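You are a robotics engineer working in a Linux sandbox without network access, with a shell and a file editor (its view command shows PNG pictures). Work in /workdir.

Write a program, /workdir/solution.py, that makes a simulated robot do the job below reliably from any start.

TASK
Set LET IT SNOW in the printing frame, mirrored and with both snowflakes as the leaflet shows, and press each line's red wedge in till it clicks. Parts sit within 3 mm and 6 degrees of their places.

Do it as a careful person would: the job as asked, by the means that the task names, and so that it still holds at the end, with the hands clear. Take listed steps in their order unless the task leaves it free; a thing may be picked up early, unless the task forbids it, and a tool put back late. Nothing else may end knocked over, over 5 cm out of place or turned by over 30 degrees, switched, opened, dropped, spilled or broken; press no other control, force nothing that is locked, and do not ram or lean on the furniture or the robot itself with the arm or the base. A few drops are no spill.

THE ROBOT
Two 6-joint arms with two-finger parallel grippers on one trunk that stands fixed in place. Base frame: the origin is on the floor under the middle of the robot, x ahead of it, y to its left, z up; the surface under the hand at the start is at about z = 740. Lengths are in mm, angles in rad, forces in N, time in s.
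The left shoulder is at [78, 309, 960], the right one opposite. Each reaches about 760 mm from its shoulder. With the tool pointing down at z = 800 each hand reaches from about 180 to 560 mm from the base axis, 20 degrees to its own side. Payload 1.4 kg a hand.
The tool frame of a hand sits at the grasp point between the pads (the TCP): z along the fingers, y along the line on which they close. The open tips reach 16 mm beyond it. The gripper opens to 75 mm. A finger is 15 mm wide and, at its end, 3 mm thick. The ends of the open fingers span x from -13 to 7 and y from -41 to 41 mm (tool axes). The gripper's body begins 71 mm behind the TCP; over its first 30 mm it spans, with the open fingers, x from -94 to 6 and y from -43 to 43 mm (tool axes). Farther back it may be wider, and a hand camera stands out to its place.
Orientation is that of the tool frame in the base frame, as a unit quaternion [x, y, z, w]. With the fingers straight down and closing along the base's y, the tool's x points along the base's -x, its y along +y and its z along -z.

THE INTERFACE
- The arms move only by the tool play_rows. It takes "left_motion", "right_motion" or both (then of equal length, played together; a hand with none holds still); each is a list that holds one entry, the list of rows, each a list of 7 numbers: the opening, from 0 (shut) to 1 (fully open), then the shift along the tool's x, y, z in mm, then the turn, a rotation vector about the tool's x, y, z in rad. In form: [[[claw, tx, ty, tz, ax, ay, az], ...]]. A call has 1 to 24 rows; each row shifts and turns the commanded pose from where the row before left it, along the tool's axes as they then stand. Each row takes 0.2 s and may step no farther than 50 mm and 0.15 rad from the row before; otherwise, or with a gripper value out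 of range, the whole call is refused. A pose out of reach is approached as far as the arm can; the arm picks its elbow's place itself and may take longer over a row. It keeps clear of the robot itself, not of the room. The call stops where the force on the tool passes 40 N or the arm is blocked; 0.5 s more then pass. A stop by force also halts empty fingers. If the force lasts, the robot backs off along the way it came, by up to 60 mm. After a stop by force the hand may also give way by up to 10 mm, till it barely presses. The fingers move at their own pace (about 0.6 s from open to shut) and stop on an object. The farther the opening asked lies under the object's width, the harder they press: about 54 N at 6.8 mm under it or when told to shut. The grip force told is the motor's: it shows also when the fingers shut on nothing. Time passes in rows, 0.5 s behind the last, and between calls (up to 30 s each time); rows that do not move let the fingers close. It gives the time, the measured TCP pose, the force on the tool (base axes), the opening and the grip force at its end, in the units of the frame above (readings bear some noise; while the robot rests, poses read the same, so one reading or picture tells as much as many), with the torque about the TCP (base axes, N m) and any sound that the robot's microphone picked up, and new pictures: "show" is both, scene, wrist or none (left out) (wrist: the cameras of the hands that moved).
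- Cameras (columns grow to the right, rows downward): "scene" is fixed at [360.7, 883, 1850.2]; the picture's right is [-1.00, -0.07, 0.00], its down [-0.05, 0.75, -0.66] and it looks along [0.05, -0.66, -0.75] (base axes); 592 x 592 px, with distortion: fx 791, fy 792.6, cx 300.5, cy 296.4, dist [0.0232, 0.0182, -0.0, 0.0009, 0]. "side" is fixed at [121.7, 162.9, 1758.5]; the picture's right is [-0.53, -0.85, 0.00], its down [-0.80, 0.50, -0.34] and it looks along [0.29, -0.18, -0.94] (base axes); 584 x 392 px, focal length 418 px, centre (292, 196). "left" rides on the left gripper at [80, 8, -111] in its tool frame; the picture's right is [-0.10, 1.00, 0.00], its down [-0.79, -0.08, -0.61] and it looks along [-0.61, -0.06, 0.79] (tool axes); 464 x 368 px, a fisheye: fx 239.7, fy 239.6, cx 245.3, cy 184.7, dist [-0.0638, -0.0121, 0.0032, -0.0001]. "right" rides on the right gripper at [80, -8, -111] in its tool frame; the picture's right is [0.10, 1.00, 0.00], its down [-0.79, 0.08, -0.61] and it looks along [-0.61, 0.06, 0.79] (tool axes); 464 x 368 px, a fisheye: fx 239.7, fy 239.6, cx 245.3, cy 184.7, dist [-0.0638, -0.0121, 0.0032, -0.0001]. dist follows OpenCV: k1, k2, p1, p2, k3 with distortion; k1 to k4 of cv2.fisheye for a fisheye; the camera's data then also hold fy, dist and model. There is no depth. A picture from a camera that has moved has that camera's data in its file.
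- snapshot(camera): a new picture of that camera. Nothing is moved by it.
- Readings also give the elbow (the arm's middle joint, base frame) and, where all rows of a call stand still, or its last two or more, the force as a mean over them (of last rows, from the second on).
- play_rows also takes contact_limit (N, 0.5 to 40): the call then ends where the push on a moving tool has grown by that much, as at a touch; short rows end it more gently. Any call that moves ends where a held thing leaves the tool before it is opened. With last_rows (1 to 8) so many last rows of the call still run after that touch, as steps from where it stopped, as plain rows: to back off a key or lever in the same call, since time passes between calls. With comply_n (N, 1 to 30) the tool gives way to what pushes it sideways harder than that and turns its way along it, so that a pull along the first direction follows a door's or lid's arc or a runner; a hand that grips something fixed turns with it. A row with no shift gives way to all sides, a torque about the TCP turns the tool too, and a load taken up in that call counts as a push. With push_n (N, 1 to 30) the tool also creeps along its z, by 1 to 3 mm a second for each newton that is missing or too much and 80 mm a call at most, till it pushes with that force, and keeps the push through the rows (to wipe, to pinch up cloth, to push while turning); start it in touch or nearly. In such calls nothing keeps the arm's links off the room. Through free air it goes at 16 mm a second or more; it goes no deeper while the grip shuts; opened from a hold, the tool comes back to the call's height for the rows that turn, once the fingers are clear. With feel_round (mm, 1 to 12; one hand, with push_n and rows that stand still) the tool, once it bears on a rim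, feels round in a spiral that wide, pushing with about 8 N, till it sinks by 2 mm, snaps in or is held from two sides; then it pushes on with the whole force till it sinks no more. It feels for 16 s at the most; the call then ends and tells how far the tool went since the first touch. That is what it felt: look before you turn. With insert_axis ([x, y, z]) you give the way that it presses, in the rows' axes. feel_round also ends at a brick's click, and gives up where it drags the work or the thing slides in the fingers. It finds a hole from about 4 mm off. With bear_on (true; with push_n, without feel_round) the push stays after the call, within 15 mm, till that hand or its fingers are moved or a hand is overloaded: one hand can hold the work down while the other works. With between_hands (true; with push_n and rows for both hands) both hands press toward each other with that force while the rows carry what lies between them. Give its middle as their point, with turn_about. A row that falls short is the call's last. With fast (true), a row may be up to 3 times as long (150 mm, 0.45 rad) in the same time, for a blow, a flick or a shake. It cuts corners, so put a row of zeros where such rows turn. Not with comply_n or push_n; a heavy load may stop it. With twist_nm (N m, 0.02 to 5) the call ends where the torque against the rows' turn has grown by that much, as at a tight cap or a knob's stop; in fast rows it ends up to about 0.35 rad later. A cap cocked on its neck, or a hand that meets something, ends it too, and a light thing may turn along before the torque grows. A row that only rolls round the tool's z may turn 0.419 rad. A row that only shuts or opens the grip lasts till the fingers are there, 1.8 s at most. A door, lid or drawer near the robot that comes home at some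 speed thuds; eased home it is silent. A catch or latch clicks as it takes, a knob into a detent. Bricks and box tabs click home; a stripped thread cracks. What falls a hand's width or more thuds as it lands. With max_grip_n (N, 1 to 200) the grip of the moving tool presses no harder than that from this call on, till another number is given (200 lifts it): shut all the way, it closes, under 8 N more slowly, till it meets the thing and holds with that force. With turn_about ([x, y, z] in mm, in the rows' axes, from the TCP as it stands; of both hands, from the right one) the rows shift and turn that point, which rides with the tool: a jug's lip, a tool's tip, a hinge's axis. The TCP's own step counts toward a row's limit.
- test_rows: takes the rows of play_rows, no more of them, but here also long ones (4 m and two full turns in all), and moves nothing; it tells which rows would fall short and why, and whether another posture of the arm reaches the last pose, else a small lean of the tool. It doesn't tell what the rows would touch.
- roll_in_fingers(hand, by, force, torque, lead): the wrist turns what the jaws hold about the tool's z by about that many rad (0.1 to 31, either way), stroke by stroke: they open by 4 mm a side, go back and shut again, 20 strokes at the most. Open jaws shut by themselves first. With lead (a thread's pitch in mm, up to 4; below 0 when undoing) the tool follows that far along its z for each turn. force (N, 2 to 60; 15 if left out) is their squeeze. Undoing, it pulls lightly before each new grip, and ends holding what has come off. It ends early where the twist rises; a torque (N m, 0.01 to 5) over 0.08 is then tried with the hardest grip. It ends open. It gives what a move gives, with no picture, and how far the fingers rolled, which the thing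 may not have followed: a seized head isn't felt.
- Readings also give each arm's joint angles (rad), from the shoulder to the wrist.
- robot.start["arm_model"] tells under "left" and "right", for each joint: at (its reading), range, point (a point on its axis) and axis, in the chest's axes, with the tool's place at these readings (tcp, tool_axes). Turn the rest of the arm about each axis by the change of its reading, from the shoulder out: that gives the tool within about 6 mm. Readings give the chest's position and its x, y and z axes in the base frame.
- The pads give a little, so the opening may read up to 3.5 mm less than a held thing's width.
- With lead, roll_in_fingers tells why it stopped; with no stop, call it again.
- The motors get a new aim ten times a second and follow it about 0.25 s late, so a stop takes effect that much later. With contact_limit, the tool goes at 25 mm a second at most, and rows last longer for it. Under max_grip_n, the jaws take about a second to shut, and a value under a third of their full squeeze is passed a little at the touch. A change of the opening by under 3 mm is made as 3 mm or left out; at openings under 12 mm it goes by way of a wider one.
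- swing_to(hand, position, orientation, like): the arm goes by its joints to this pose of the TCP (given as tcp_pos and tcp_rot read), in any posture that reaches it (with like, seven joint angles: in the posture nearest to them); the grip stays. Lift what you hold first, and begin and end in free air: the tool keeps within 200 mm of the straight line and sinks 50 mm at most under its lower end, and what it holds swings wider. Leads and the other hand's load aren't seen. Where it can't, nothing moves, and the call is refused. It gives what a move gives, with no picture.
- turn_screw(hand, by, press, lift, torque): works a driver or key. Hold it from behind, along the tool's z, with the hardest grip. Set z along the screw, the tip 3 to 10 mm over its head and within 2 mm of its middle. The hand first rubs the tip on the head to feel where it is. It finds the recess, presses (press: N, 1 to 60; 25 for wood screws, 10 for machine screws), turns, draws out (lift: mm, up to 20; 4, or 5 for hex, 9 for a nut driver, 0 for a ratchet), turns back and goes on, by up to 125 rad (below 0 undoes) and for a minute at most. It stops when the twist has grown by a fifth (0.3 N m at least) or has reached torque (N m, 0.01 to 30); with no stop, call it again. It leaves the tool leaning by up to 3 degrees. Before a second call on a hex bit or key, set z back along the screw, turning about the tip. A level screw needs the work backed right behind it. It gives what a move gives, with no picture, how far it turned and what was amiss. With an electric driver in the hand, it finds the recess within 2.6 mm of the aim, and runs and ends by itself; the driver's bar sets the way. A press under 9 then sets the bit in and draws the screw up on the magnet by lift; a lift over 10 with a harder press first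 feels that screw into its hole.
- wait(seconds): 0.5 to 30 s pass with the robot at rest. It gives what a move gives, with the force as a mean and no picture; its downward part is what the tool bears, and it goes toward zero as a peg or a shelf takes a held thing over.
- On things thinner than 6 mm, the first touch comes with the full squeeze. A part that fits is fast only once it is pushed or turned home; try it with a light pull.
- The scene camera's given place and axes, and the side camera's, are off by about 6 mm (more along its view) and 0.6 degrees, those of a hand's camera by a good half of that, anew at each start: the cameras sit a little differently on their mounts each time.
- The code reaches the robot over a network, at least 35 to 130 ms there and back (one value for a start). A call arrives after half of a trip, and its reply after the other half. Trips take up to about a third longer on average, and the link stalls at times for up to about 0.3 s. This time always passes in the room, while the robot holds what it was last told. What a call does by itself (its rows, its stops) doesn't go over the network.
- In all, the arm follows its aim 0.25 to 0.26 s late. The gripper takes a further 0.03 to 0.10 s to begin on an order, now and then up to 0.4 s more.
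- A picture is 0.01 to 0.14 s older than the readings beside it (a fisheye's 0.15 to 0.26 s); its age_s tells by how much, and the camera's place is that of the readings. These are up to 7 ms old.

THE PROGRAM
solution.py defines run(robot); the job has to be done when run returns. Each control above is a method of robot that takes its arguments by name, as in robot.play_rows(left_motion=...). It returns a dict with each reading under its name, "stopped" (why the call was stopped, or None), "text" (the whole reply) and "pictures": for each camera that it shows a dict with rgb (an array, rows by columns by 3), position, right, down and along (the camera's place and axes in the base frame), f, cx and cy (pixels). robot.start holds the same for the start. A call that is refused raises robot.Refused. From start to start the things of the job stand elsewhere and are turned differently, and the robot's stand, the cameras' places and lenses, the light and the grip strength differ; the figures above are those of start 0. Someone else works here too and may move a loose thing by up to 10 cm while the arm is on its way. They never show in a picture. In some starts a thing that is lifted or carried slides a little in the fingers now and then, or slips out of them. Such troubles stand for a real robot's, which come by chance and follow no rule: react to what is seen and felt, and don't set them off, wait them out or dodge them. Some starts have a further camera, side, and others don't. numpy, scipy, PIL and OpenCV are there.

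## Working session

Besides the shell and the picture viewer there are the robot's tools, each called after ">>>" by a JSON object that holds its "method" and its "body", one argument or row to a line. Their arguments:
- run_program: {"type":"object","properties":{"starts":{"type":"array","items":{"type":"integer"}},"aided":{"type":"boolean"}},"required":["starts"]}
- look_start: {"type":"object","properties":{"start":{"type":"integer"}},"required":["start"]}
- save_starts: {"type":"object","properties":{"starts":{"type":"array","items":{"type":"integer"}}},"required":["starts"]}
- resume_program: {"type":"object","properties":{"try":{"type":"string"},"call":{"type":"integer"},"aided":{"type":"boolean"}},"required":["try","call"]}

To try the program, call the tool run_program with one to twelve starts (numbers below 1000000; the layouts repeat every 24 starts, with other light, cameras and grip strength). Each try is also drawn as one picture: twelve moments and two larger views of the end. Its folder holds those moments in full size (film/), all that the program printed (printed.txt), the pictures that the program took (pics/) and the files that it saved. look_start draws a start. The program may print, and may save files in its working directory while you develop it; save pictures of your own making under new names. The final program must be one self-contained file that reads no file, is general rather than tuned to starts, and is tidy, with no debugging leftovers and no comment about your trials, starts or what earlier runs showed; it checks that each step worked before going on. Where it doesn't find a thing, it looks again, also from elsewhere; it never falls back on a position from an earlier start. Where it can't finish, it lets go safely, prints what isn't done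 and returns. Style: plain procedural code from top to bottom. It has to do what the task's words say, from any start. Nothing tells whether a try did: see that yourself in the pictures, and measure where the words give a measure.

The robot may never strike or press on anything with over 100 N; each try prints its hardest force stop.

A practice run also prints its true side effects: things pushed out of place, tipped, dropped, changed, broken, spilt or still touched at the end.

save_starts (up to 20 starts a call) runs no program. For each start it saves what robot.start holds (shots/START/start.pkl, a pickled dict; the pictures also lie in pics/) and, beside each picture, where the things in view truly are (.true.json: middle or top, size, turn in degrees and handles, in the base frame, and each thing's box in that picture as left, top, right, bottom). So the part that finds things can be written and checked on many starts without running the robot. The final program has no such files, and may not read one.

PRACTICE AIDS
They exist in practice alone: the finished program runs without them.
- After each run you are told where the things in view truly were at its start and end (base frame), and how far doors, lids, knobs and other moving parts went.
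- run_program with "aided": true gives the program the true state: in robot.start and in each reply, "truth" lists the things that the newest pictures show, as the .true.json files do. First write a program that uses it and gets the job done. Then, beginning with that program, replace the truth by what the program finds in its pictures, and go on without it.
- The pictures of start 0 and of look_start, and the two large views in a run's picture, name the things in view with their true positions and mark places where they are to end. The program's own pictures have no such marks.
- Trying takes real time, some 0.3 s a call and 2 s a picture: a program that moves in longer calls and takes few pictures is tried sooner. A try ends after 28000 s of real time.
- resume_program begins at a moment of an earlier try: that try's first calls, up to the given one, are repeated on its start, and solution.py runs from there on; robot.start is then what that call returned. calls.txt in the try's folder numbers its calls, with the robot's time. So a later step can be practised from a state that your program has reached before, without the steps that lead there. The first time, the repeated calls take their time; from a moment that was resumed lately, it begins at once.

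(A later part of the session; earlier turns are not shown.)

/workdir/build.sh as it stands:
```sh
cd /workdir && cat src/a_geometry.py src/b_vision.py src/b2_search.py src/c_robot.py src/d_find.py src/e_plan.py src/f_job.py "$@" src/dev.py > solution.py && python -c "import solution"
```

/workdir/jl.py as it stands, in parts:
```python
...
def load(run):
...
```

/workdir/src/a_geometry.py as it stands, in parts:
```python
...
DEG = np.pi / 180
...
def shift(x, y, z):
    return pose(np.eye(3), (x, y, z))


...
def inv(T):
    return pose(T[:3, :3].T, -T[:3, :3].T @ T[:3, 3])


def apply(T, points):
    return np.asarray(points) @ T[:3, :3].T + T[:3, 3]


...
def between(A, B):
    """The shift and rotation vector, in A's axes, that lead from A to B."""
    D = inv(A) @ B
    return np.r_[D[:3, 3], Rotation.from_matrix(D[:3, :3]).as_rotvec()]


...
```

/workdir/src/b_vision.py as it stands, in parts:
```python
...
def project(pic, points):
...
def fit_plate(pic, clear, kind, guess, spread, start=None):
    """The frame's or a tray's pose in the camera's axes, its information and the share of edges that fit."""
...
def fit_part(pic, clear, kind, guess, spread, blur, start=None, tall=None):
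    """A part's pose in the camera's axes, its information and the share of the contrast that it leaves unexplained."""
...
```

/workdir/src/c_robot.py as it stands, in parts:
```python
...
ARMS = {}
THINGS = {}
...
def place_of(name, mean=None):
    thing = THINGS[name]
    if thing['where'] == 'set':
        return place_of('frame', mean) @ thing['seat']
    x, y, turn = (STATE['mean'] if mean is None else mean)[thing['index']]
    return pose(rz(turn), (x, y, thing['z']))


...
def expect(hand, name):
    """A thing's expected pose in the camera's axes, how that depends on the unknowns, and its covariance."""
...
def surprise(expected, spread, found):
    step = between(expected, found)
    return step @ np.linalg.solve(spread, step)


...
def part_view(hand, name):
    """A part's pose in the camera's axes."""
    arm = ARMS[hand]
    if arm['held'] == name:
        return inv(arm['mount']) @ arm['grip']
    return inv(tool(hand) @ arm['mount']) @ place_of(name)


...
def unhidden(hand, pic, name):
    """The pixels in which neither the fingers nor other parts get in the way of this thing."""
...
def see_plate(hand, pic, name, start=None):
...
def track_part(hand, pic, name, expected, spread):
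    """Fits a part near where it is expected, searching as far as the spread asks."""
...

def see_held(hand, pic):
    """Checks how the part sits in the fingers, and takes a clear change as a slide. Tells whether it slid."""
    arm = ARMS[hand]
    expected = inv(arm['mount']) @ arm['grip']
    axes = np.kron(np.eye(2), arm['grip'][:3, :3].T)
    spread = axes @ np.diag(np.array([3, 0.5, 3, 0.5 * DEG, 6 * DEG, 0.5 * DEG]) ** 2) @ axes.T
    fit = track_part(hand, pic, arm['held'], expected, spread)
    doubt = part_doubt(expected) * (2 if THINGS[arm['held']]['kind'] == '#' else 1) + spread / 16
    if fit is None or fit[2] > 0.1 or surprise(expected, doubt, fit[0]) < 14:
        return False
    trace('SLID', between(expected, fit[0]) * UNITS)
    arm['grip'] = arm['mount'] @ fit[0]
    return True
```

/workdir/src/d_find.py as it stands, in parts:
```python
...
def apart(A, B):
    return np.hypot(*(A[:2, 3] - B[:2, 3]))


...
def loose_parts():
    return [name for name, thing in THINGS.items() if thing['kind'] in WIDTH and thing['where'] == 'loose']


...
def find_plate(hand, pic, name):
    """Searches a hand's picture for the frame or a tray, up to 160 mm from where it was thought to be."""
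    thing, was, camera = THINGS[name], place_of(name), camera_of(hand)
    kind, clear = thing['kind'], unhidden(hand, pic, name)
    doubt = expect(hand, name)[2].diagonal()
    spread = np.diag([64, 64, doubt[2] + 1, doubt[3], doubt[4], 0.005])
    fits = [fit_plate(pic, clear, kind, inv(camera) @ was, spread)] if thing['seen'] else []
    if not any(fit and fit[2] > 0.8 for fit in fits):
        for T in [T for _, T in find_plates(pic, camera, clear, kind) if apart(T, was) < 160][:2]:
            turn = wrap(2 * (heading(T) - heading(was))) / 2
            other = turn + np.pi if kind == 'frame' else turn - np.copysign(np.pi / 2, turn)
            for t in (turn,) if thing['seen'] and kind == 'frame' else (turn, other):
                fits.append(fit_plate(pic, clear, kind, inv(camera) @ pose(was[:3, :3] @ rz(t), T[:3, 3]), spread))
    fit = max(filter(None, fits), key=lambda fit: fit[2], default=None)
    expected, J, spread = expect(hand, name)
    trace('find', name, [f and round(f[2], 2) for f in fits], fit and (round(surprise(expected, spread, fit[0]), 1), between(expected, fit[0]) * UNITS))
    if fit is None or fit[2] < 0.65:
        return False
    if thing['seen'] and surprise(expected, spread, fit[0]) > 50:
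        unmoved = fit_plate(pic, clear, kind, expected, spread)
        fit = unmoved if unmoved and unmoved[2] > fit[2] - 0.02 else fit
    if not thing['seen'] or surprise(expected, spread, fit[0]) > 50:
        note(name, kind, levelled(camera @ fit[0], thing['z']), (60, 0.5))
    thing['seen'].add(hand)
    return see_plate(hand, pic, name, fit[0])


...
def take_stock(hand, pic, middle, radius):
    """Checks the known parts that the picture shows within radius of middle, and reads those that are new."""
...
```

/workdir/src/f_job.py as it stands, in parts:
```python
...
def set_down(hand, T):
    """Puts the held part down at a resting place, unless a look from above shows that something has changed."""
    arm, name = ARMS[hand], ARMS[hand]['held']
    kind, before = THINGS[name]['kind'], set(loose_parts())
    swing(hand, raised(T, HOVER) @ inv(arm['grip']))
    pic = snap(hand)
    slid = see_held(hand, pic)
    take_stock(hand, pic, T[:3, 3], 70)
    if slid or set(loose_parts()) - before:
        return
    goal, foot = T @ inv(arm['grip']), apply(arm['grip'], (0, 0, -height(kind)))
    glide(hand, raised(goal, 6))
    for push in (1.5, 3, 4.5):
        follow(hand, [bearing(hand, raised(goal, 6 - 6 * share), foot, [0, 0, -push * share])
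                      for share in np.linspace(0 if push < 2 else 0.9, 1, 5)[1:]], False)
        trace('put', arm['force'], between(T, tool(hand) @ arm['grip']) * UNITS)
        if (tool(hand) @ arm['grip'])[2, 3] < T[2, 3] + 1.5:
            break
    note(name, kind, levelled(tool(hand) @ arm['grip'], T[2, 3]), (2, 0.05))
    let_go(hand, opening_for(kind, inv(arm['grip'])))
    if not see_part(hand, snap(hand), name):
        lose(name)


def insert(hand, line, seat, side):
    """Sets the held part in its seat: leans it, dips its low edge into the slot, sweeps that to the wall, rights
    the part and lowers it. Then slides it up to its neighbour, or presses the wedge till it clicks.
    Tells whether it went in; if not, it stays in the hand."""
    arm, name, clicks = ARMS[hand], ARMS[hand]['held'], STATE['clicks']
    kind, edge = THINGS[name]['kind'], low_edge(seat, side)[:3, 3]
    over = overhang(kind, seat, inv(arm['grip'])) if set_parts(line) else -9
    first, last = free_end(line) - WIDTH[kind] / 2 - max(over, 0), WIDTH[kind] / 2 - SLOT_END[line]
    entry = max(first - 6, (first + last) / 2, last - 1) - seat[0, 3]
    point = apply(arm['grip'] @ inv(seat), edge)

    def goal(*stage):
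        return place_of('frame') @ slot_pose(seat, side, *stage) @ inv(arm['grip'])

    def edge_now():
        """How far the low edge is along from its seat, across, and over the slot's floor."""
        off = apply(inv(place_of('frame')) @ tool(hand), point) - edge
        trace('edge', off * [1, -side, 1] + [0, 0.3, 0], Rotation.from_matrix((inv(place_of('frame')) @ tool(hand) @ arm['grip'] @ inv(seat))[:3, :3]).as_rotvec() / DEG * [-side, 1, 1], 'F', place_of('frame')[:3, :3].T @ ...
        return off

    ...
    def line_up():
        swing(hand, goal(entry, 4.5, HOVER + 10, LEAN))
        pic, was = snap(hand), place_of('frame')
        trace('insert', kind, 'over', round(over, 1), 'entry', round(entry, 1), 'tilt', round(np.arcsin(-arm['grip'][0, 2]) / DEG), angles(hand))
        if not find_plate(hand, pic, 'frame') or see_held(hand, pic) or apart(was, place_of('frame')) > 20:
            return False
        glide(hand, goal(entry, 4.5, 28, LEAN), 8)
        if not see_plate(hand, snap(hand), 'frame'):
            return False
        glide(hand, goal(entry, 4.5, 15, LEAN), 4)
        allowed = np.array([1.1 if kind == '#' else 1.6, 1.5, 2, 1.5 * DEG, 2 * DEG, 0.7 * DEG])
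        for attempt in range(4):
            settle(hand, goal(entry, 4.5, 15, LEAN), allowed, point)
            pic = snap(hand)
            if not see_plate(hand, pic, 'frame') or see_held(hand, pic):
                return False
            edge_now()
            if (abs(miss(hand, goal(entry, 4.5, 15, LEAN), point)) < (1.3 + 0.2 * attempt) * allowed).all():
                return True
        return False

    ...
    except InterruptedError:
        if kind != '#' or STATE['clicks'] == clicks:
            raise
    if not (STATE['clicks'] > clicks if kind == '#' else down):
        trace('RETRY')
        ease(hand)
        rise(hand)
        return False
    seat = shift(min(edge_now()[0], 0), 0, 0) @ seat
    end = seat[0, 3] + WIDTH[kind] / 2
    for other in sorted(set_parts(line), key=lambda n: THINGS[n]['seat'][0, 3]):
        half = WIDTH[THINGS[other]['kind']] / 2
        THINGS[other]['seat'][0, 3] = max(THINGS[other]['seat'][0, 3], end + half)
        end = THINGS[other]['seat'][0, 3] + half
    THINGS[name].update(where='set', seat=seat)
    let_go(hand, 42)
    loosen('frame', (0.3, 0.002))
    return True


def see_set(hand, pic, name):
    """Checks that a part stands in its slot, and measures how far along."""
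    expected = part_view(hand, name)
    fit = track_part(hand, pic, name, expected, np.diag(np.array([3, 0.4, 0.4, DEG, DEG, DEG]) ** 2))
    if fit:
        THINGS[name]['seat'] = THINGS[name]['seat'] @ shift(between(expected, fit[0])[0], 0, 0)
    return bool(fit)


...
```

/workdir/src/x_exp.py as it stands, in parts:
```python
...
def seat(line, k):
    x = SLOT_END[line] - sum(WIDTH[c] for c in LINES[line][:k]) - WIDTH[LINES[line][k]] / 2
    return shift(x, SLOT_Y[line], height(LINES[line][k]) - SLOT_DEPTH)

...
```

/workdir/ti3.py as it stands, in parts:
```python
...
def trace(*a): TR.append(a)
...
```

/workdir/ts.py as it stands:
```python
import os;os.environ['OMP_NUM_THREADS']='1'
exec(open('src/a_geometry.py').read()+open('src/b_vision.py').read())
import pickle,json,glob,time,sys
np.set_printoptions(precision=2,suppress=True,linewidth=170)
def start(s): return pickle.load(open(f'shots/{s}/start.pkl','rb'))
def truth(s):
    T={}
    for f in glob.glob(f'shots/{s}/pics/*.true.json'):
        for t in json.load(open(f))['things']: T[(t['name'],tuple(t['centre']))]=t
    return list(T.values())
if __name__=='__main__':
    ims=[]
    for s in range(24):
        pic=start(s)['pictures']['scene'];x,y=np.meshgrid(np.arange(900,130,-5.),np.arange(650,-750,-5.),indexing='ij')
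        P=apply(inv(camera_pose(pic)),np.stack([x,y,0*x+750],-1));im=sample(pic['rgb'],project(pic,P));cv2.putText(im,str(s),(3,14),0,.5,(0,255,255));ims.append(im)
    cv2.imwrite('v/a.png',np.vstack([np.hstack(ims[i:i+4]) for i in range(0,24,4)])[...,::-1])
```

View /workdir/v/b.png

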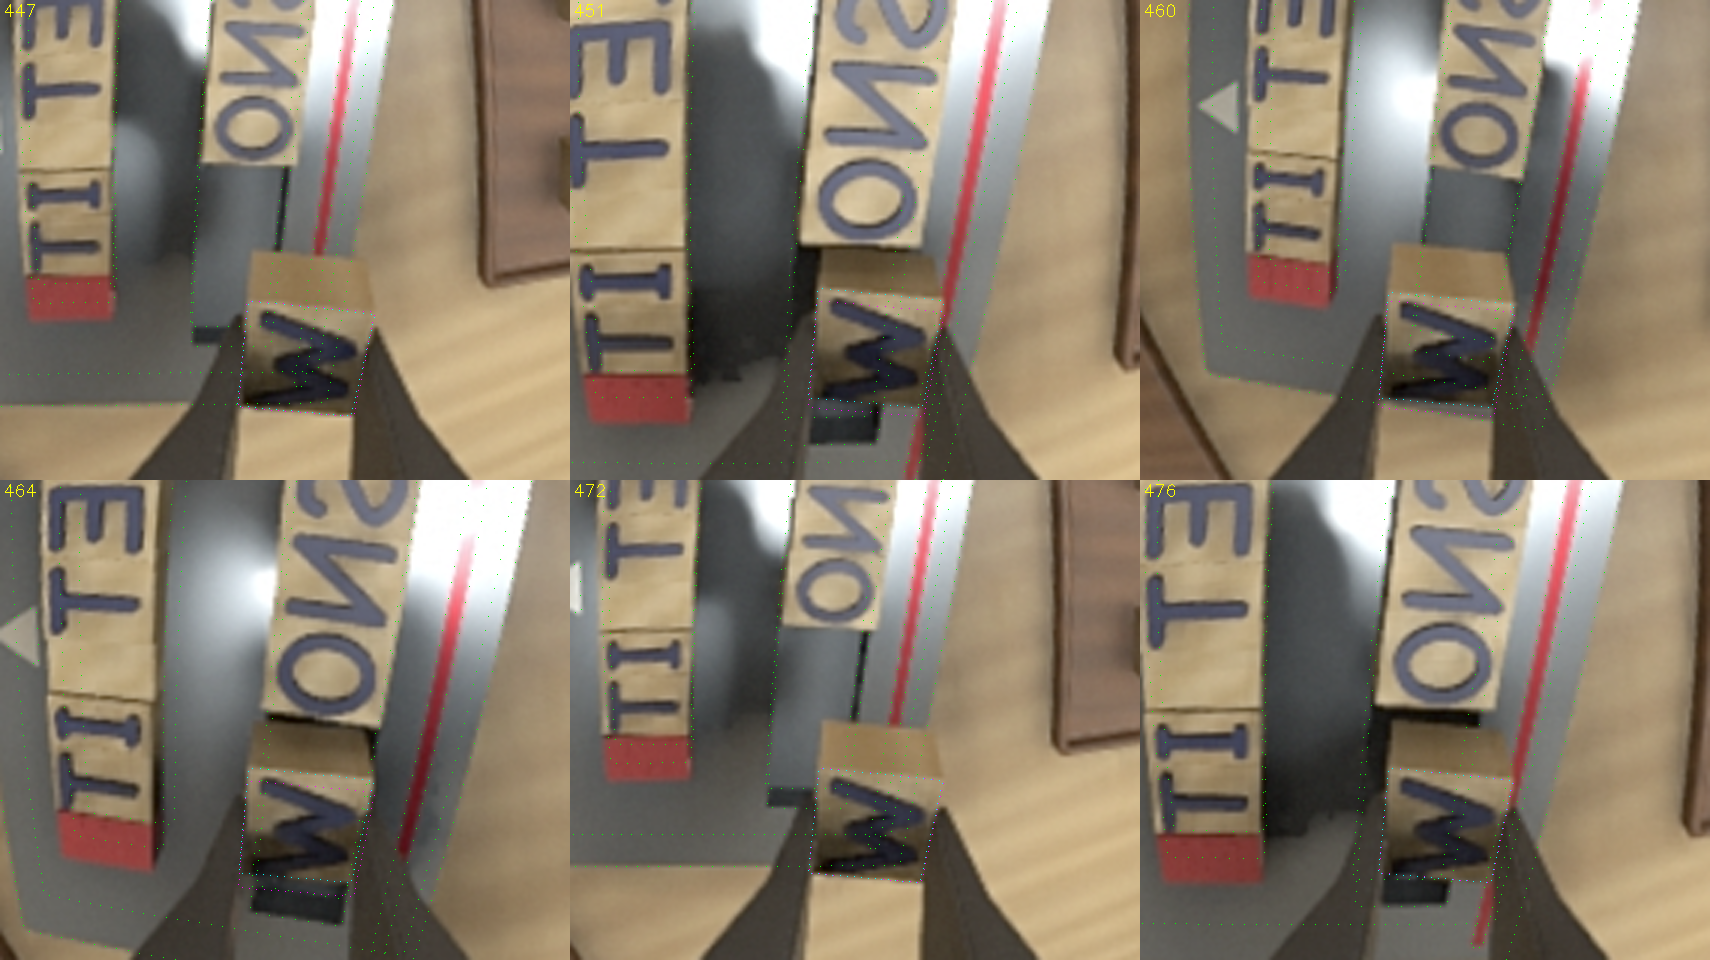

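```bash
cd /workdir && cat > held2.py <<'E'
from ts import *
# per grasp: fits of the held part, in tool axes relative to the first expectation (across / along the line of sight, pitch)
for run in sorted(glob.glob('runs/'+sys.argv[1]+'*')):
  C=pickle.load(open(f'{run}/log.pkl','rb'))[2];g0=None;out=[]
  for c in C:
    if c['what']=='loose': g0=None
    if c['what']=='held':
        if g0 is None: g0=c['mount']@c['guess'];out.append(f"\n  {c['n']:3d}{c['kind']}")
        if not c['fit']: out.append('none');continue
        g=c['mount']@c['fit'][0];mid=(0,0,-8);d=apply(g,mid)-apply(g0,mid);p=Rotation.from_matrix(g[:3,:3]@g0[:3,:3].T).as_rotvec()[1]/DEG
        out.append(f"({d[0]*.84+d[2]*.54:4.1f} {-d[0]*.54+d[2]*.84:4.1f} {p:3.0f} r{int(100*c['fit'][2]):02d})")
  lines=' '.join(out).split('\n')[1:];print(run)
  for i in range(0,len(lines),2): print(''.join(l[:150].ljust(72) for l in lines[i:i+2]))
E
python held2.py 017
```

```text
runs/017_start25
   71L (-0.2  0.8  -1 r01)                                                 89L ( 0.0  0.1   0 r02) ( 0.0  0.3   1 r07)                          
  119E (-0.1 -2.4   0 r04)                                                144E (-0.2  0.5   0 r02) (-0.2  0.4   0 r04)                          
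  171T (-0.1  1.8  -1 r03) (-0.1  1.3  -1 r12) (-0.1  1.2  -1 r11)        201_ (-6.7  4.0  -4 r05) (-3.7  6.6  15 r08) (-0.1 -0.4  -2 r07) (-6.3  4.3  -3 r04) (-5.1  5.7   6 r06) ( 0.3  5.3  -1 r21) ( 0.2  1.0  -0 r05) (-6
  318_ (-5.7 -0.4   2 r05) (-4.5 -2.1   9 r05) (-5.2 -0.8   7 r22) (-4.0 -2.7  13 r06) (-0.4 -1.2  -3 r03) (-6.5 -1.8  -3 r04) (-3.6  0.1  16 r06) (-0  429_ (-11.7 -8.1 -16 r03) (-11.6 -5.8 -15 r01)                        
runs/017_start27
   71L (-0.0 -0.0  -0 r03) ( 0.0 -0.2  -0 r05)                             98E (-0.3  0.9  -1 r03) (-0.3 -1.0  -2 r05)                          
  124T (-0.1  1.0  -1 r02) ( 0.1  1.1  -0 r07)                            156_ (-0.5  5.2  -1 r07) (-0.4  2.4  -1 r10)                          
  181I ( 0.0  3.9   1 r05) ( 0.0  0.0   1 r10)                            207T ( 0.2  1.8  -0 r02) ( 0.3 -0.2  -0 r04)                          
  231# ( 0.2  0.2  -0 r07) ( 0.1  1.2   0 r07)                            260* ( 0.1  1.7   1 r01) ( 0.0  0.4   1 r02)                          
  284S (-0.1  3.6   0 r02) (-0.1  2.7  -0 r03)                            323N (-0.1  0.6   1 r02) (-0.2 -0.5  -0 r05)                          
  355O (-0.1  1.5   1 r01) (-0.1  0.5   1 r03)                            381W (-0.1  2.1   1 r03) (-0.1  0.6   1 r03)                          
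  411* ( 0.1  2.4   1 r03) ( 0.0  0.5   0 r04)                            439# ( 0.1  1.0   1 r15) ( 0.3  1.6   1 r11)                          
runs/017_start28
  102L ( 0.1  2.2  -1 r01) (-0.0  1.4  -2 r10) ( 0.0  1.5  -2 r04)        130E ( 0.0  2.0  -0 r03) ( 0.0  1.5  -1 r09)                          
  158T ( 0.0  1.7  -1 r04) ( 0.1  2.6  -0 r10)                            184_ (-0.1  3.7  -1 r05) (-0.3 -1.3  -3 r07)                          
  212I ( 1.2 -3.9   1 r04)                                                230I (-0.1  2.6   0 r03) (-0.1  3.0   0 r05)                          
  257T (-0.1  1.4  -1 r05) (-0.1  0.8  -1 r05)                            285# (-0.0  0.3   1 r05) ( 0.1  1.0   2 r11)                          
  312* (-0.0 -0.6   0 r02) (-0.0 -0.0   0 r06)                            338S ( 0.2  1.1   2 r02) (-0.0  2.7   1 r07)                          
  366N ( 0.2  1.3  -1 r04) ( 0.1  0.8  -1 r08)                            392O (-0.0  3.2   1 r02) ( 0.1  2.2   1 r06)                          
  424W (-0.0  0.8   1 r03) (-0.1  0.9  -0 r10)                            449* ( 0.2  1.3   2 r09) ( 0.1 -0.6   1 r05)                          
  482# (-0.0 -1.6   0 r12) ( 0.1  1.2   0 r09)                          
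runs/017_start30
   68L ( 0.5  2.3   2 r02) ( 0.6  1.0   1 r01) ( 0.7  0.3   1 r02)        103E ( 0.1  2.6   1 r01) (-0.0  1.6   1 r02)                          
  129T ( 0.1  2.2   0 r02) ( 0.2 -0.3   0 r04)                            155_ ( 0.6  4.2  -1 r05) ( 0.4  1.0  -1 r03)                          
  180I ( 0.3  1.5   1 r02) ( 0.2 -2.4   0 r04)                            212T (-0.0  2.4   1 r01) (-0.1  0.9   0 r02)                          
  236# ( 0.1  0.8   2 r01) ( 0.0  0.9   0 r03)                            261* ( 0.2  1.3   1 r03) ( 0.2 -0.3   1 r06)                          
  285S (-0.3  4.3   2 r02) (-0.3  2.9   1 r04)                            311N ( 0.1  2.3  -0 r02) ( 0.1  1.5   0 r05)                          
  337O ( 0.0  0.5   0 r02) ( 0.1  0.1   0 r04)                            366W (-0.1  1.5  -1 r02)                                              
  384W ( 0.2  2.2   1 r02) ( 0.2  1.4   2 r04)                            410* ( 0.2  4.7   1 r01) ( 0.2  1.9   0 r04)                          
  435# ( 0.1  1.1   1 r01) ( 0.0  0.0   3 r08)                          
runs/017_start31
   70L (-0.4  2.5   0 r03) (-0.3  0.9   0 r05)                            108E ( 0.3  1.8   1 r01)                                              
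  127E (-0.1  1.5  -0 r02) (-0.1 -0.2  -1 r04)                            154T (-0.2  1.8   0 r02) (-0.1  0.1  -0 r06)                          
  180_ (-0.1  6.2  -1 r06) (-0.2  2.6  -2 r11)                            206I ( 0.1  0.2  -1 r06) (-0.1 -2.2  -1 r06)                          
  234T (-0.1  1.4   1 r02) (-0.1 -0.2   1 r05)                            261# ( 0.0  1.1   3 r03) ( 0.1  1.5   0 r08)                          
  288* ( 0.0  2.9  -0 r02) ( 0.1  1.1   1 r05)                            313S ( 0.1  2.0   0 r04) ( 0.1  1.5  -0 r05)                          
  339N ( 0.0  2.9   1 r02) ( 0.1  1.5   1 r04)                            367O ( 0.1 -0.4  -1 r03) ( 0.1 -2.5  -0 r07)                          
  393W (-0.2  1.5   2 r03)                                                411W ( 0.0  0.7   1 r02) (-0.1  0.3   0 r05)                          
  437* ( 0.1  0.7   1 r03) ( 0.1 -1.5   1 r04)                            465# (-0.3 -2.0   1 r08) (-0.5  2.2  -0 r06)                          
runs/017_start33
   67L (-0.2  1.0   2 r01)                                                 91L (-0.0 -1.7   0 r02) (-0.0 -1.8   0 r04)                          
  118E (-0.2  1.1   1 r03) (-0.2 -0.1   1 r05)                            145T (-0.3  4.8  -0 r03) (-0.3  2.3  -1 r06)                          
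  173_ (-0.3  2.3  -1 r04) (-0.3  0.5  -1 r03)                            219I ( 0.1  0.4   2 r04) (-0.0  0.9   1 r04)                          
  248T (-0.3  2.4  -1 r03) (-0.1  1.1  -0 r04)                            275# (-0.1  1.7   3 r02) ( 0.1  0.2   4 r08)                          
  303* ( 0.0  1.0   0 r04) (-0.1 -0.1  -0 r05)                            328S ( 0.1 -0.9   0 r02)                                              
  351S (-0.4 -0.4   1 r03) (-0.5 -1.7   0 r04)                            382N ( 0.7  1.1   0 r03) ( 0.7  0.7   0 r04)                          
  410O (-0.1  0.8   0 r03) (-0.1 -0.0  -2 r13)                            463W ( 0.2  1.3   1 r01)                                              
  482W (-0.1  0.8   1 r02) (-0.1 -0.5   1 r02)                            508* ( 0.0  1.3   1 r05) (-0.1  0.4   0 r07)                          
  534# (-0.3  0.5   0 r05)                                                558# ( 0.1 -0.5   2 r03) (-0.1 -2.0   1 r07)                          
runs/017_start34
   60L (-2.3 -3.4   9 r12) (-0.1 -2.0   1 r05)                             88E (-0.0 -1.6  -0 r03) (-0.1 -1.4  -1 r05)                          
  116T ( 0.5  0.8   1 r04) ( 0.5  1.6   1 r05)                            144_ (-0.3  1.3   1 r03) (-0.3  0.2  -1 r03) (-0.3  0.6  -1 r04)      
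  174I ( 0.6  1.5   3 r05) ( 0.2  1.3   0 r07)                            203T ( 0.1  2.0  -0 r04) ( 0.1  0.0   0 r06)                          
  244# ( 0.1  2.0   1 r10) ( 0.2  1.6   1 r08)                            272* ( 0.3 -0.1   1 r05) ( 0.2  0.0   1 r06)                          
  299S ( 1.9  1.1   0 r04) ( 1.8  0.6   0 r04)                            328N ( 0.1  0.2   1 r01)                                              
  331N ( 0.1  0.1   1 r01)                                                358N ( 0.1  1.8  -1 r06) ( 0.0  0.5  -1 r05)                          
  388O (-0.0 -0.6   1 r03) (-0.2 -0.8   1 r06)                            419W (-0.0  0.4   2 r01)                                              
  442W ( 0.0  0.3   0 r02) (-0.1  0.4  -0 r06)                            469* (-0.0  1.5   1 r01)                                              
  492* (-0.3  0.5  -0 r05) (-0.2  0.4   1 r06)                            521# (-0.0  1.0   2 r03)                                              
  544# ( 0.1  0.6   2 r15) ( 0.1  0.3   1 r07)                          
runs/017_start35
  110L ( 0.0  0.9   1 r04) ( 0.0 -0.0   0 r05)                            137E (-0.3  1.0  -1 r02) (-0.1 -0.2  -1 r06)                          
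  163T ( 0.0  0.7   1 r02) ( 0.0  0.1   1 r03)                            193_ (-0.4  1.5  -1 r10) (-0.5  2.0  -2 r06)                          
  220I ( 0.3 -3.0   1 r01)                                                239I (-0.0  0.4   1 r04) (-0.1 -2.6   0 r04)                          
  269T ( 0.3 -0.4   1 r07) ( 0.3 -2.8   1 r06)                            295# ( 0.4 -0.5   2 r04) ( 0.4 -1.4  -0 r03)                          
  323* ( 0.3  0.5   2 r04) ( 0.3  0.2   1 r05)                            349S ( 1.3  3.4   0 r04) ( 1.8 -0.3   3 r05)                          
  378N (-0.1 -1.1  -1 r03) (-0.1 -1.5  -1 r04)                            404O ( 0.0 -0.4   0 r03) ( 0.1 -0.9   0 r04)                          
  429W (-0.1 -0.5   0 r01)                                                447W ( 0.0  1.1   1 r02) ( 1.8  1.7  -2 r04) ( 1.7  2.4   0 r03) ( 2.6  3.0   1 r05) ( 2.5  4.2   0 r02) ( 2.5  3.8   0 r04) 
  497* ( 0.2 -0.4   1 r04) ( 0.2 -0.9   2 r05)                            524# ( 0.1 -0.4   2 r02) (-0.0  1.0   2 r04)                          
runs/017_start36
   70L ( 0.1  1.1   1 r02)                                                 91L (-0.4  0.0  -0 r02) (-0.3 -0.2  -0 r03)                          
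  115E (-0.3  1.4  -0 r03) (-0.3  1.2  -0 r03)                            142T ( 0.1 -1.4   0 r06) ( 0.1 -2.1   1 r06)                          
  169_ (-0.2  1.7  -1 r05) (-0.3  1.6  -0 r05)                            195I ( 0.1  1.8   2 r04) (-0.0  2.2   2 r04)                          
  222T ( 0.1  0.5   1 r05) ( 0.1 -0.7   0 r06)                            247# (-0.0 -0.5   0 r05) (-0.1 -1.5   1 r06)                          
  278* (-0.2 -0.1  -0 r04) (-0.1  0.1   0 r04)                            306S (-0.0 -0.2   1 r02)                                              
  328S (-0.5 -0.5  -1 r04) (-0.5 -0.9  -1 r04)                            356N (-0.3  0.0   1 r03) (-0.2 -1.0   1 r06)                          
  382O ( 0.4  0.4   0 r01)                                                402O (-0.2  0.2  -0 r02) (-0.3  0.3  -1 r05)                          
  428W (-0.1 -0.5  -1 r02)                                                447W (-0.4  1.4   0 r01) (-0.2 -2.7   1 r04)                          
  473* ( 0.3  0.6   1 r02)                                                497* ( 0.2 -2.4   2 r02) ( 0.1 -1.6   2 r04)                          
  525# (-0.5 -5.5  -1 r15) (-0.6 -1.1  -2 r06)                          
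runs/017_start38
   68L ( 0.3  1.0   0 r01)                                                 90L (-0.2 -1.3  -0 r02) (-0.2 -1.1  -0 r02)                          
  115E (-0.1 -1.4   0 r01) (-0.1 -0.8   0 r02)                            140T ( 0.2  0.3   0 r05) ( 0.3 -1.4   1 r09)                          
  165_ (-0.3  0.4  -1 r01) (-0.3  0.3  -1 r01)                            193I ( 0.2 -1.2   1 r03) ( 0.2 -1.6   1 r03)                          
  220T (-0.0  1.2   0 r01)                                                246T (-0.0 -0.6  -0 r02) (-0.0 -0.2  -0 r02)                          
  276# (-0.0  1.0   2 r02) (-0.3 -0.4  -0 r03)                            303* (-0.2 -0.6  -1 r04) (-0.2 -0.2  -0 r04)                          
  329S ( 0.1  4.6   1 r01)                                                351S (-0.1 -0.7  -1 r03) (-0.0  0.4   0 r04)                          
  379N (-0.1 -0.6  -0 r02) (-0.1 -0.8  -0 r03)                            405O ( 0.1 -3.4   2 r04) (-0.1 -1.3   1 r04)                          
  430W ( 0.2  1.8   1 r03) ( 0.2  1.0   1 r04)                            460* (-0.2  0.9   1 r04) (-0.3  3.0   0 r06)                          
  486# (-0.0  1.7   2 r08) ( 0.1  2.4   3 r07)                          
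runs/017_start39
   73L (-0.2  0.6  -0 r02)                                                 92L (-0.1  0.0  -1 r04) ( 0.0 -0.1  -0 r05)                          
  119E (-0.0  0.7   1 r00)                                                137E (-0.2 -1.0  -1 r02) ( 0.2 -2.5   2 r03)                          
  164T (-0.1  1.2  -1 r02) (-0.1  1.1  -0 r08)                            191_ (-0.2  1.4  -0 r02) (-0.3  1.7   0 r02)                          
  218I (-0.0  0.7   2 r01) ( 0.1 -0.8   3 r04)                            248T (-0.1  4.1  -0 r03) (-0.1  1.0  -0 r08)                          
  274# ( 0.1  0.6   1 r02) (-0.2  3.6   0 r24)                            302* ( 0.0 -1.1   0 r02) ( 0.1 -1.0   0 r03)                          
  331S (-0.1  1.9   1 r13) (-0.2  0.9   0 r10)                            365N (-0.2 -0.9   2 r02) (-0.1 -1.3   2 r05)                          
  391O (-0.0  0.3   0 r06) ( 0.0  0.4   0 r12)                            422W (-0.1 -0.0   0 r02)                                              
  441W (-0.0  0.2   1 r01) (-0.1  2.1   1 r03)                            468* ( 0.0  1.6   1 r06) ( 0.0  2.5   1 r11)                          
  497# (-0.4 -0.9   1 r06) (-0.8  0.7  -1 r04)                          
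runs/017_start40
   75L (-0.2  1.5  -0 r02) (-0.1  0.4  -2 r05)                            101E (-0.0  1.8   0 r01)                                              
  121E (-0.2  1.0  -0 r01) (-0.2  0.6  -0 r04)                            148T (-0.2 -0.2  -0 r09) (-0.0 -0.4   1 r03) (-0.0 -1.1   1 r04)      
  177_ (-0.1  0.0  -0 r10) (-0.1 -1.6   0 r04)                            204I (-0.3 -0.2  -0 r02)                                              
  227I (-0.3 -1.1   1 r03) (-0.0 -1.9   3 r04) ( 0.0 -1.8   4 r05)        258T ( 0.1  0.6   2 r03) ( 0.0 -0.7   2 r05)                          
  283# ( 0.1 -0.5   0 r06) (-1.0  1.7  -6 r09) (-0.3  2.0  -2 r06) (-0.2  1.9  -2 r07)   312* (-0.1  1.4   1 r04) (-0.2  1.2   1 r05)                          
  337S (-0.2  2.4   0 r03) (-0.2  2.4  -0 r05)                            367N (-0.3  0.2   1 r09) (-0.4  0.7  -0 r11)                          
  395O (-0.1  1.3   0 r03) (-0.1  0.2  -0 r07)                            425W ( 0.7  0.9   1 r02)                                              
  446W (-0.0 -0.1   0 r04) ( 0.0 -1.1   0 r05)                            473* (-0.1 -0.5   0 r03) (-0.1 -1.7   1 r09)                          
  499# ( 0.0 -2.2  -1 r06) (-0.1 -0.8  -1 r10) ( 0.1 -1.7  -1 r05) ( 4.3  2.1   2 r14)
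```

```bash
cd /workdir && cat > held3.py <<'E'
from ts import *
from multiprocessing import Pool
def one(run):
  C=pickle.load(open(f'{run}/log.pkl','rb'))[2];g0=None;R=[]
  for c in C:
    if c['what']=='loose': g0=None
    if c['what']=='held':
        if g0 is None: g0=c['mount']@c['guess']
        pic=c['pic'];clear=np.unpackbits(c['clear'])[:368*464].reshape(368,464)
        e=inv(c['mount'])@g0;row=[]
        for dz in (0,3.5,7):
            ee=e@shift(0,0,-dz)
            axes=np.kron(np.eye(2),g0[:3,:3].T)
            spread=axes@np.diag(np.array([1.5,.5,2,.5*DEG,3*DEG,.5*DEG])**2)@axes.T
            f=fit_part(pic,clear,c['kind'],ee,spread,c['blur'])
            if not f: row.append((np.nan,)*4);continue
            g=c['mount']@f[0];mid=(0,0,-8);d=apply(g,mid)-apply(g0,mid);p=Rotation.from_matrix(g[:3,:3]@g0[:3,:3].T).as_rotvec()[1]/DEG
            row.append((d[0]*.84+d[2]*.54,-d[0]*.54+d[2]*.84,p,f[2]))
        R.append((run[-2:],c['n'],c['kind'],int(np.arcsin(-g0[0,2])/DEG),np.array(row)))
  return R
if __name__=='__main__':
  with Pool(2) as p: R=sum(p.map(one,sorted(glob.glob('runs/'+sys.argv[1]+'*')),1),[])
  pickle.dump(R,open('held3.pkl','wb'))
  print(len(R),np.nanpercentile([abs(r[4][0,0]) for r in R],[50,90,95]))
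  for r in R:
    a=r[4];b=np.nanargmin(a[:,3])
    if abs(a[0,0])>.65 or abs(a[b,0]-a[0,0])>.5: print(r[:4],' '.join(f"({x[0]:4.1f} {x[1]:4.1f} {x[2]:3.0f} r{100*x[3]:4.1f})" for x in a))
E
time python held3.py 017
```

```text
387 [0.12 0.36 0.57]
('27', 443, '#', 9) ( 0.2  1.3   1 r11.4) ( 1.5  2.2   9 r10.0) ( 1.9  3.7   7 r 8.7)
('28', 212, 'I', 34) ( 1.1 -3.4   1 r 3.9) ( 1.2 -3.3   1 r 4.1) ( 6.5 -1.6  23 r 3.8)
('28', 486, '#', 18) ( 0.0  1.5   0 r 9.9) ( 0.1  1.5   1 r 9.1) ( 2.8  8.1 -14 r 9.0)
('30', 81, 'L', 0) ( 0.7  0.1   1 r 2.6) ( 0.7  0.8   1 r 2.5) ( 0.9  1.2  -1 r 3.9)
('31', 465, '#', 33) (-0.3 -1.9   1 r 8.6) ( 4.7  4.4   3 r 4.3) ( 4.9  4.9   5 r 4.7)
('33', 382, 'N', 0) ( 0.7  1.2   0 r 3.6) ( 0.7  1.1  -0 r 3.3) ( 0.8  0.4  -1 r 4.4)
('33', 386, 'N', 0) ( 0.7  0.5   0 r 4.7) ( 0.7  0.5  -0 r 4.3) ( 0.9 -0.4  -3 r 7.1)
('33', 415, 'O', 26) (-0.1  0.2  -1 r12.3) ( 1.3  6.8  -7 r26.2) ( 4.3  4.8  21 r 9.8)
('34', 299, 'S', 34) ( 1.8  1.0   0 r 4.8) ( 1.9  1.2   1 r 4.6) ( 3.4  3.9   6 r11.7)
('34', 304, 'S', 34) ( 1.9  1.3   0 r 4.8) ( 1.9  0.8   1 r 4.4) ( 2.0  1.0   1 r 5.2)
('34', 521, '#', 18) (-0.0  0.8   2 r 3.4) ( 3.6  1.7  21 r 2.4) ( 3.8  2.2  22 r 2.3)
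('35', 197, '_', 10) (-0.5  1.8  -1 r 5.6) ( 4.2  5.1   6 r 6.0) ( 6.0  6.4  -1 r 5.0)
('35', 349, 'S', 0) ( 1.2  3.3   0 r 4.3) ( 1.3  3.4  -0 r 4.4) ( 1.3  4.0  -1 r 4.8)
('35', 353, 'S', 0) ( 1.7 -0.1   3 r 4.8) ( 1.7  0.1   3 r 5.4) ( 2.0  0.1   4 r 6.5)
('35', 451, 'W', 0) (-0.9  0.1  -1 r24.8) ( 1.8  1.8  -2 r 4.5) ( 2.4  2.5   0 r 5.9)
('35', 460, 'W', 0) ( 1.6  2.0   0 r 3.6) ( 1.7  2.6   0 r 3.7) ( 1.7  2.9   0 r 4.0)
('35', 464, 'W', 0) ( 0.9  2.3   6 r26.5) ( 2.6  3.2   1 r 5.4) ( 4.2  4.2   8 r 8.0)
('35', 472, 'W', 0) ( 1.9  5.1  10 r12.6) ( 2.5  4.1   0 r 2.7) ( 2.5  4.7   0 r 2.9)
('35', 476, 'W', 0) ( 1.7  2.1   9 r18.9) ( 2.5  3.6   0 r 4.3) ( 2.5  3.8   0 r 4.6)
('36', 406, 'O', 27) (-0.3  0.1  -1 r 5.7) ( 1.3  2.0   7 r 5.6) ( 9.7  5.7   6 r13.5)
('36', 525, '#', 39) (-0.5 -5.2  -1 r15.4) ( 4.5  2.3  -6 r 7.7) ( 4.6  2.7  -6 r 7.6)
('39', 501, '#', 40) (-0.8  0.6  -1 r 5.1) ( 3.8  3.0  -1 r 4.7) ( 4.0  3.6  -8 r 6.2)
('40', 287, '#', 33) (-1.0  1.6  -6 r10.0) ( 5.2  4.0   9 r 3.0) ( 5.9  4.8   1 r 3.2)
('40', 288, '#', 33) (-0.3  2.0  -2 r 6.6) ( 5.1  4.0   6 r 4.0) ( 5.9  4.7   1 r 3.7)
('40', 289, '#', 33) (-0.2  1.9  -2 r 7.2) ( 5.2  3.7   4 r 4.0) ( 5.9  4.4   1 r 3.8)
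('40', 425, 'W', 0) ( 0.7  0.9   1 r 2.6) ( 0.7  1.2   1 r 2.8) ( 2.5  2.4   8 r 4.3)
('40', 499, '#', 39) ( 0.0 -2.1  -1 r 6.3) ( 4.8  3.3  -6 r 5.2) ( 4.8  3.1  -7 r 4.8)
('40', 512, '#', 39) ( 0.1 -1.6  -1 r 5.3) ( 4.8  3.5  -7 r 2.7) ( 6.1  1.4  13 r 5.9)
real	1m4.152s
user	2m0.495s
sys	0m1.417s
```

```bash
cd /workdir && cat > alt.py <<'E'
from ts import *
from multiprocessing import Pool
def one(run):
  C=pickle.load(open(f'{run}/log.pkl','rb'))[2];R=[];done=set()
  for c in C:
    if c['what']=='plate' and c['kind']=='frame' and c['fit'] and c['spread'][0,0]==64 and c['fit'][2]>.65 and c['n'] not in done:
        done.add(c['n'])
        pic=c['pic'];clear=np.unpackbits(c['clear'])[:368*464].reshape(368,464);T=c['fit'][0];row=[];t0=time.process_time()
        for dx in (-5,5):
            f=fit_plate(pic,clear,'frame',c['guess'],c['spread'],T@shift(dx,0,0))
            row.append((between(T,f[0])[0],f[2]-c['fit'][2]) if f else (0,-1))
        R.append((run[-2:],c['n'],c['fit'][2],np.array(row),time.process_time()-t0))
  return R
if __name__=='__main__':
  with Pool(2) as p: R=sum(p.map(one,sorted(glob.glob('runs/'+sys.argv[1]+'*')),1),[])
  print(len(R),np.mean([r[4] for r in R]))
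  for r in R:
    a=r[3]
    if ((abs(a[:,0])>1.5)&(a[:,1]>-.025)).any(): print(r[0],r[1],round(r[2],3),' '.join(f"({x[0]:4.1f} {x[1]:6.3f})" for x in a))
E
time python alt.py 017
```

```text
284 0.0643071237112676
25 51 0.788 (-1.0 -0.007) ( 4.1  0.033)
25 206 0.798 (-0.3 -0.011) ( 5.6  0.041)
25 209 0.8 (-6.7 -0.021) ( 4.6 -0.073)
25 214 0.807 (-0.5 -0.012) ( 5.5  0.053)
25 222 0.8 (-0.5 -0.012) ( 5.3  0.048)
25 230 0.839 (-5.4 -0.049) ( 1.6 -0.004)
25 244 0.786 (-0.6 -0.009) ( 5.5  0.048)
25 252 0.816 (-0.6 -0.013) ( 5.3  0.046)
25 260 0.789 (-0.6 -0.013) ( 5.3  0.044)
25 268 0.806 (-0.6 -0.010) ( 5.4  0.045)
25 291 0.807 (-0.4 -0.006) ( 5.6  0.041)
25 524 0.911 (-6.2 -0.070) ( 1.7 -0.008)
27 20 0.655 (-5.7  0.004) (-0.0  0.002)
27 51 0.765 (-0.2 -0.002) ( 2.2  0.039)
30 20 0.666 (-0.0 -0.000) ( 4.4  0.004)
30 103 0.854 (-1.9 -0.018) ( 5.0 -0.062)
31 58 0.806 (-4.0 -0.045) ( 5.0 -0.008)
31 70 0.828 (-4.6 -0.074) ( 6.1 -0.005)
31 313 0.828 (-3.6 -0.077) ( 6.2 -0.024)
35 378 0.837 (-1.9 -0.024) ( 3.6  0.005)
36 402 0.899 ( 0.0 -0.001) ( 3.4 -0.019)
real	0m10.262s
user	0m18.406s
sys	0m0.541s
```

```bash
cd /workdir && python - <<'E'
import re
def sub(f,a,b):
    s=open(f).read();assert s.count(a)==1,(f,a,s.count(a));open(f,'w').write(s.replace(a,b))
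f='src/c_robot.py';s=open(f).read()
s=s[:s.index('def see_held')]+'''def see_held(hand, pic):
    """Measures how far the part has slid down in the fingers, by its shift across the line of sight."""
    arm, name = ARMS[hand], ARMS[hand]['held']
    expected = part_view(hand, name)
    axes = np.kron(np.eye(2), arm['grip'][:3, :3].T)
    spread = axes @ np.diag(np.array([2, 0.5, 3, 0.5 * DEG, 3 * DEG, 0.5 * DEG]) ** 2) @ axes.T
    fit = fit_part(pic, unhidden(hand, pic, name), THINGS[name]['kind'], expected, spread, arm['blur'])
    first = fit and round(fit[2], 2)
    if fit is None or fit[2] > 0.17:
        fit = track_part(hand, pic, name, expected, spread)
    if fit and fit[2] < 0.1:
        was, lower = project(pic, apply(expected, [(0, 0, -8), (0, 0, -9)]))
        down = np.linalg.norm(lower - was)
        moved = (project(pic, apply(fit[0], (0, 0, -8))) - was) @ (lower - was) / down
        trace('held', name, first, round(fit[2], 2), round(moved, 1))
        if 1.4 < moved < 9 * down:
            trace('SLID', round(moved / down, 1))
            arm['grip'] = arm['grip'] @ shift(0, 0, -moved / down)
    else:
        trace('held', name, first, 'unseen')
'''
open(f,'w').write(s)
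f='src/d_find.py'
sub(f,'''    if thing['seen'] and surprise(expected, spread, fit[0]) > 50:
        unmoved''','''    for step in (-5, 5):
        # The top and the foot of an end are easily taken for each other.
        other = fit_plate(pic, clear, kind, fit[0], wide, fit[0] @ shift(step, 0, 0))
        fit = other if other and other[2] > fit[2] + 0.015 else fit
    if thing['seen'] and surprise(expected, spread, fit[0]) > 12:
        unmoved''')
sub(f,'''    doubt = expect(hand, name)[2].diagonal()
    spread = np.diag([64, 64, doubt[2] + 1, doubt[3], doubt[4], 0.005])
    fits = [fit_plate(pic, clear, kind, inv(camera) @ was, spread)] if thing['seen'] else []''','''    expected, _, spread = expect(hand, name)
    wide = np.diag([64, 64, spread[2, 2] + 1, spread[3, 3], spread[4, 4], 0.005])
    fits = [fit_plate(pic, clear, kind, expected, wide)] if thing['seen'] else []''')
sub(f,"T[:3, 3]), spread))","T[:3, 3]), wide))")
sub(f,"    expected, J, spread = expect(hand, name)\n    trace('find'","    trace('find'")
f='src/f_job.py'
sub(f,'''    slid = see_held(hand, pic)
    take_stock(hand, pic, T[:3, 3], 70)
    if slid or set(loose_parts()) - before:''','''    see_held(hand, pic)
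    take_stock(hand, pic, T[:3, 3], 70)
    if set(loose_parts()) - before:''')
sub(f,"""    point = apply(arm['grip'] @ inv(seat), edge)

    def goal""","""
    def point():
        return apply(arm['grip'] @ inv(seat), edge)

    def goal""")
s=open(f).read()
a=s.index('def insert');b=s.index('def see_set');t=s[a:b]
t=re.sub(r', point\b(?!\()',', point()',t)
t=t.replace("""        if not find_plate(hand, pic, 'frame') or see_held(hand, pic) or apart(was, place_of('frame')) > 20:
            return False
""","""        see_held(hand, pic)
        if not find_plate(hand, pic, 'frame') or apart(was, place_of('frame')) > 20:
            return False
""").replace("""            if not see_plate(hand, pic, 'frame') or see_held(hand, pic):
""","""            see_held(hand, pic)
            if not see_plate(hand, pic, 'frame'):
""").replace("""    seat = shift(min(edge_now()[0], 0), 0, 0) @ seat
""","""    packed, seat = seat[0, 3], shift(min(edge_now()[0], 0), 0, 0) @ seat
""").replace("update(where='set', seat=seat)","update(where='set', seat=seat, packed=packed)")
open(f,'w').write(s[:a]+t+s[b:])
sub(f,"""        THINGS[name]['seat'] = THINGS[name]['seat'] @ shift(between(expected, fit[0])[0], 0, 0)
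""","""        seat = THINGS[name]['seat']
        seat[0, 3] = min(seat[0, 3] + seat[0, 0] * between(expected, fit[0])[0], THINGS[name]['packed'] + 0.5)
""")
E
bash build.sh && sed -n '/^def insert/,/^def check_set/p' src/f_job.py | grep -n "point\|see_held\|packed"; sed -n '/^def find_plate(/,/^def name_part/p' src/d_find.py
```

```text
11:    def point():
19:        off = apply(inv(place_of('frame')) @ tool(hand), point()) - edge
29:                path.append(bearing(hand, goal(*stage[:4]), point(), push))
38:        see_held(hand, pic)
47:            settle(hand, goal(entry, 4.5, 15, LEAN), allowed, point())
49:            see_held(hand, pic)
53:            if (abs(miss(hand, goal(entry, 4.5, 15, LEAN), point())) < (1.3 + 0.2 * attempt) * allowed).all():
83:    packed, seat = seat[0, 3], shift(min(edge_now()[0], 0), 0, 0) @ seat
89:    THINGS[name].update(where='set', seat=seat, packed=packed)
101:        seat[0, 3] = min(seat[0, 3] + seat[0, 0] * between(expected, fit[0])[0], THINGS[name]['packed'] + 0.5)
def find_plate(hand, pic, name):
    """Searches a hand's picture for the frame or a tray, up to 160 mm from where it was thought to be."""
    thing, was, camera = THINGS[name], place_of(name), camera_of(hand)
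    kind, clear = thing['kind'], unhidden(hand, pic, name)
    expected, _, spread = expect(hand, name)
    wide = np.diag([64, 64, spread[2, 2] + 1, spread[3, 3], spread[4, 4], 0.005])
    fits = [fit_plate(pic, clear, kind, expected, wide)] if thing['seen'] else []
    if not any(fit and fit[2] > 0.8 for fit in fits):
        for T in [T for _, T in find_plates(pic, camera, clear, kind) if apart(T, was) < 160][:2]:
            turn = wrap(2 * (heading(T) - heading(was))) / 2
            other = turn + np.pi if kind == 'frame' else turn - np.copysign(np.pi / 2, turn)
            for t in (turn,) if thing['seen'] and kind == 'frame' else (turn, other):
                fits.append(fit_plate(pic, clear, kind, inv(camera) @ pose(was[:3, :3] @ rz(t), T[:3, 3]), wide))
    fit = max(filter(None, fits), key=lambda fit: fit[2], default=None)
    trace('find', name, [f and round(f[2], 2) for f in fits], fit and (round(surprise(expected, spread, fit[0]), 1), between(expected, fit[0]) * UNITS))
    if fit is None or fit[2] < 0.65:
        return False
    for step in (-5, 5):
        # The top and the foot of an end are easily taken for each other.
        other = fit_plate(pic, clear, kind, fit[0], wide, fit[0] @ shift(step, 0, 0))
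        fit = other if other and other[2] > fit[2] + 0.015 else fit
    if thing['seen'] and surprise(expected, spread, fit[0]) > 12:
        unmoved = fit_plate(pic, clear, kind, expected, spread)
        fit = unmoved if unmoved and unmoved[2] > fit[2] - 0.02 else fit
    if not thing['seen'] or surprise(expected, spread, fit[0]) > 50:
        note(name, kind, levelled(camera @ fit[0], thing['z']), (60, 0.5))
    thing['seen'].add(hand)
    return see_plate(hand, pic, name, fit[0])


def name_part(hand, pic, spot):
```

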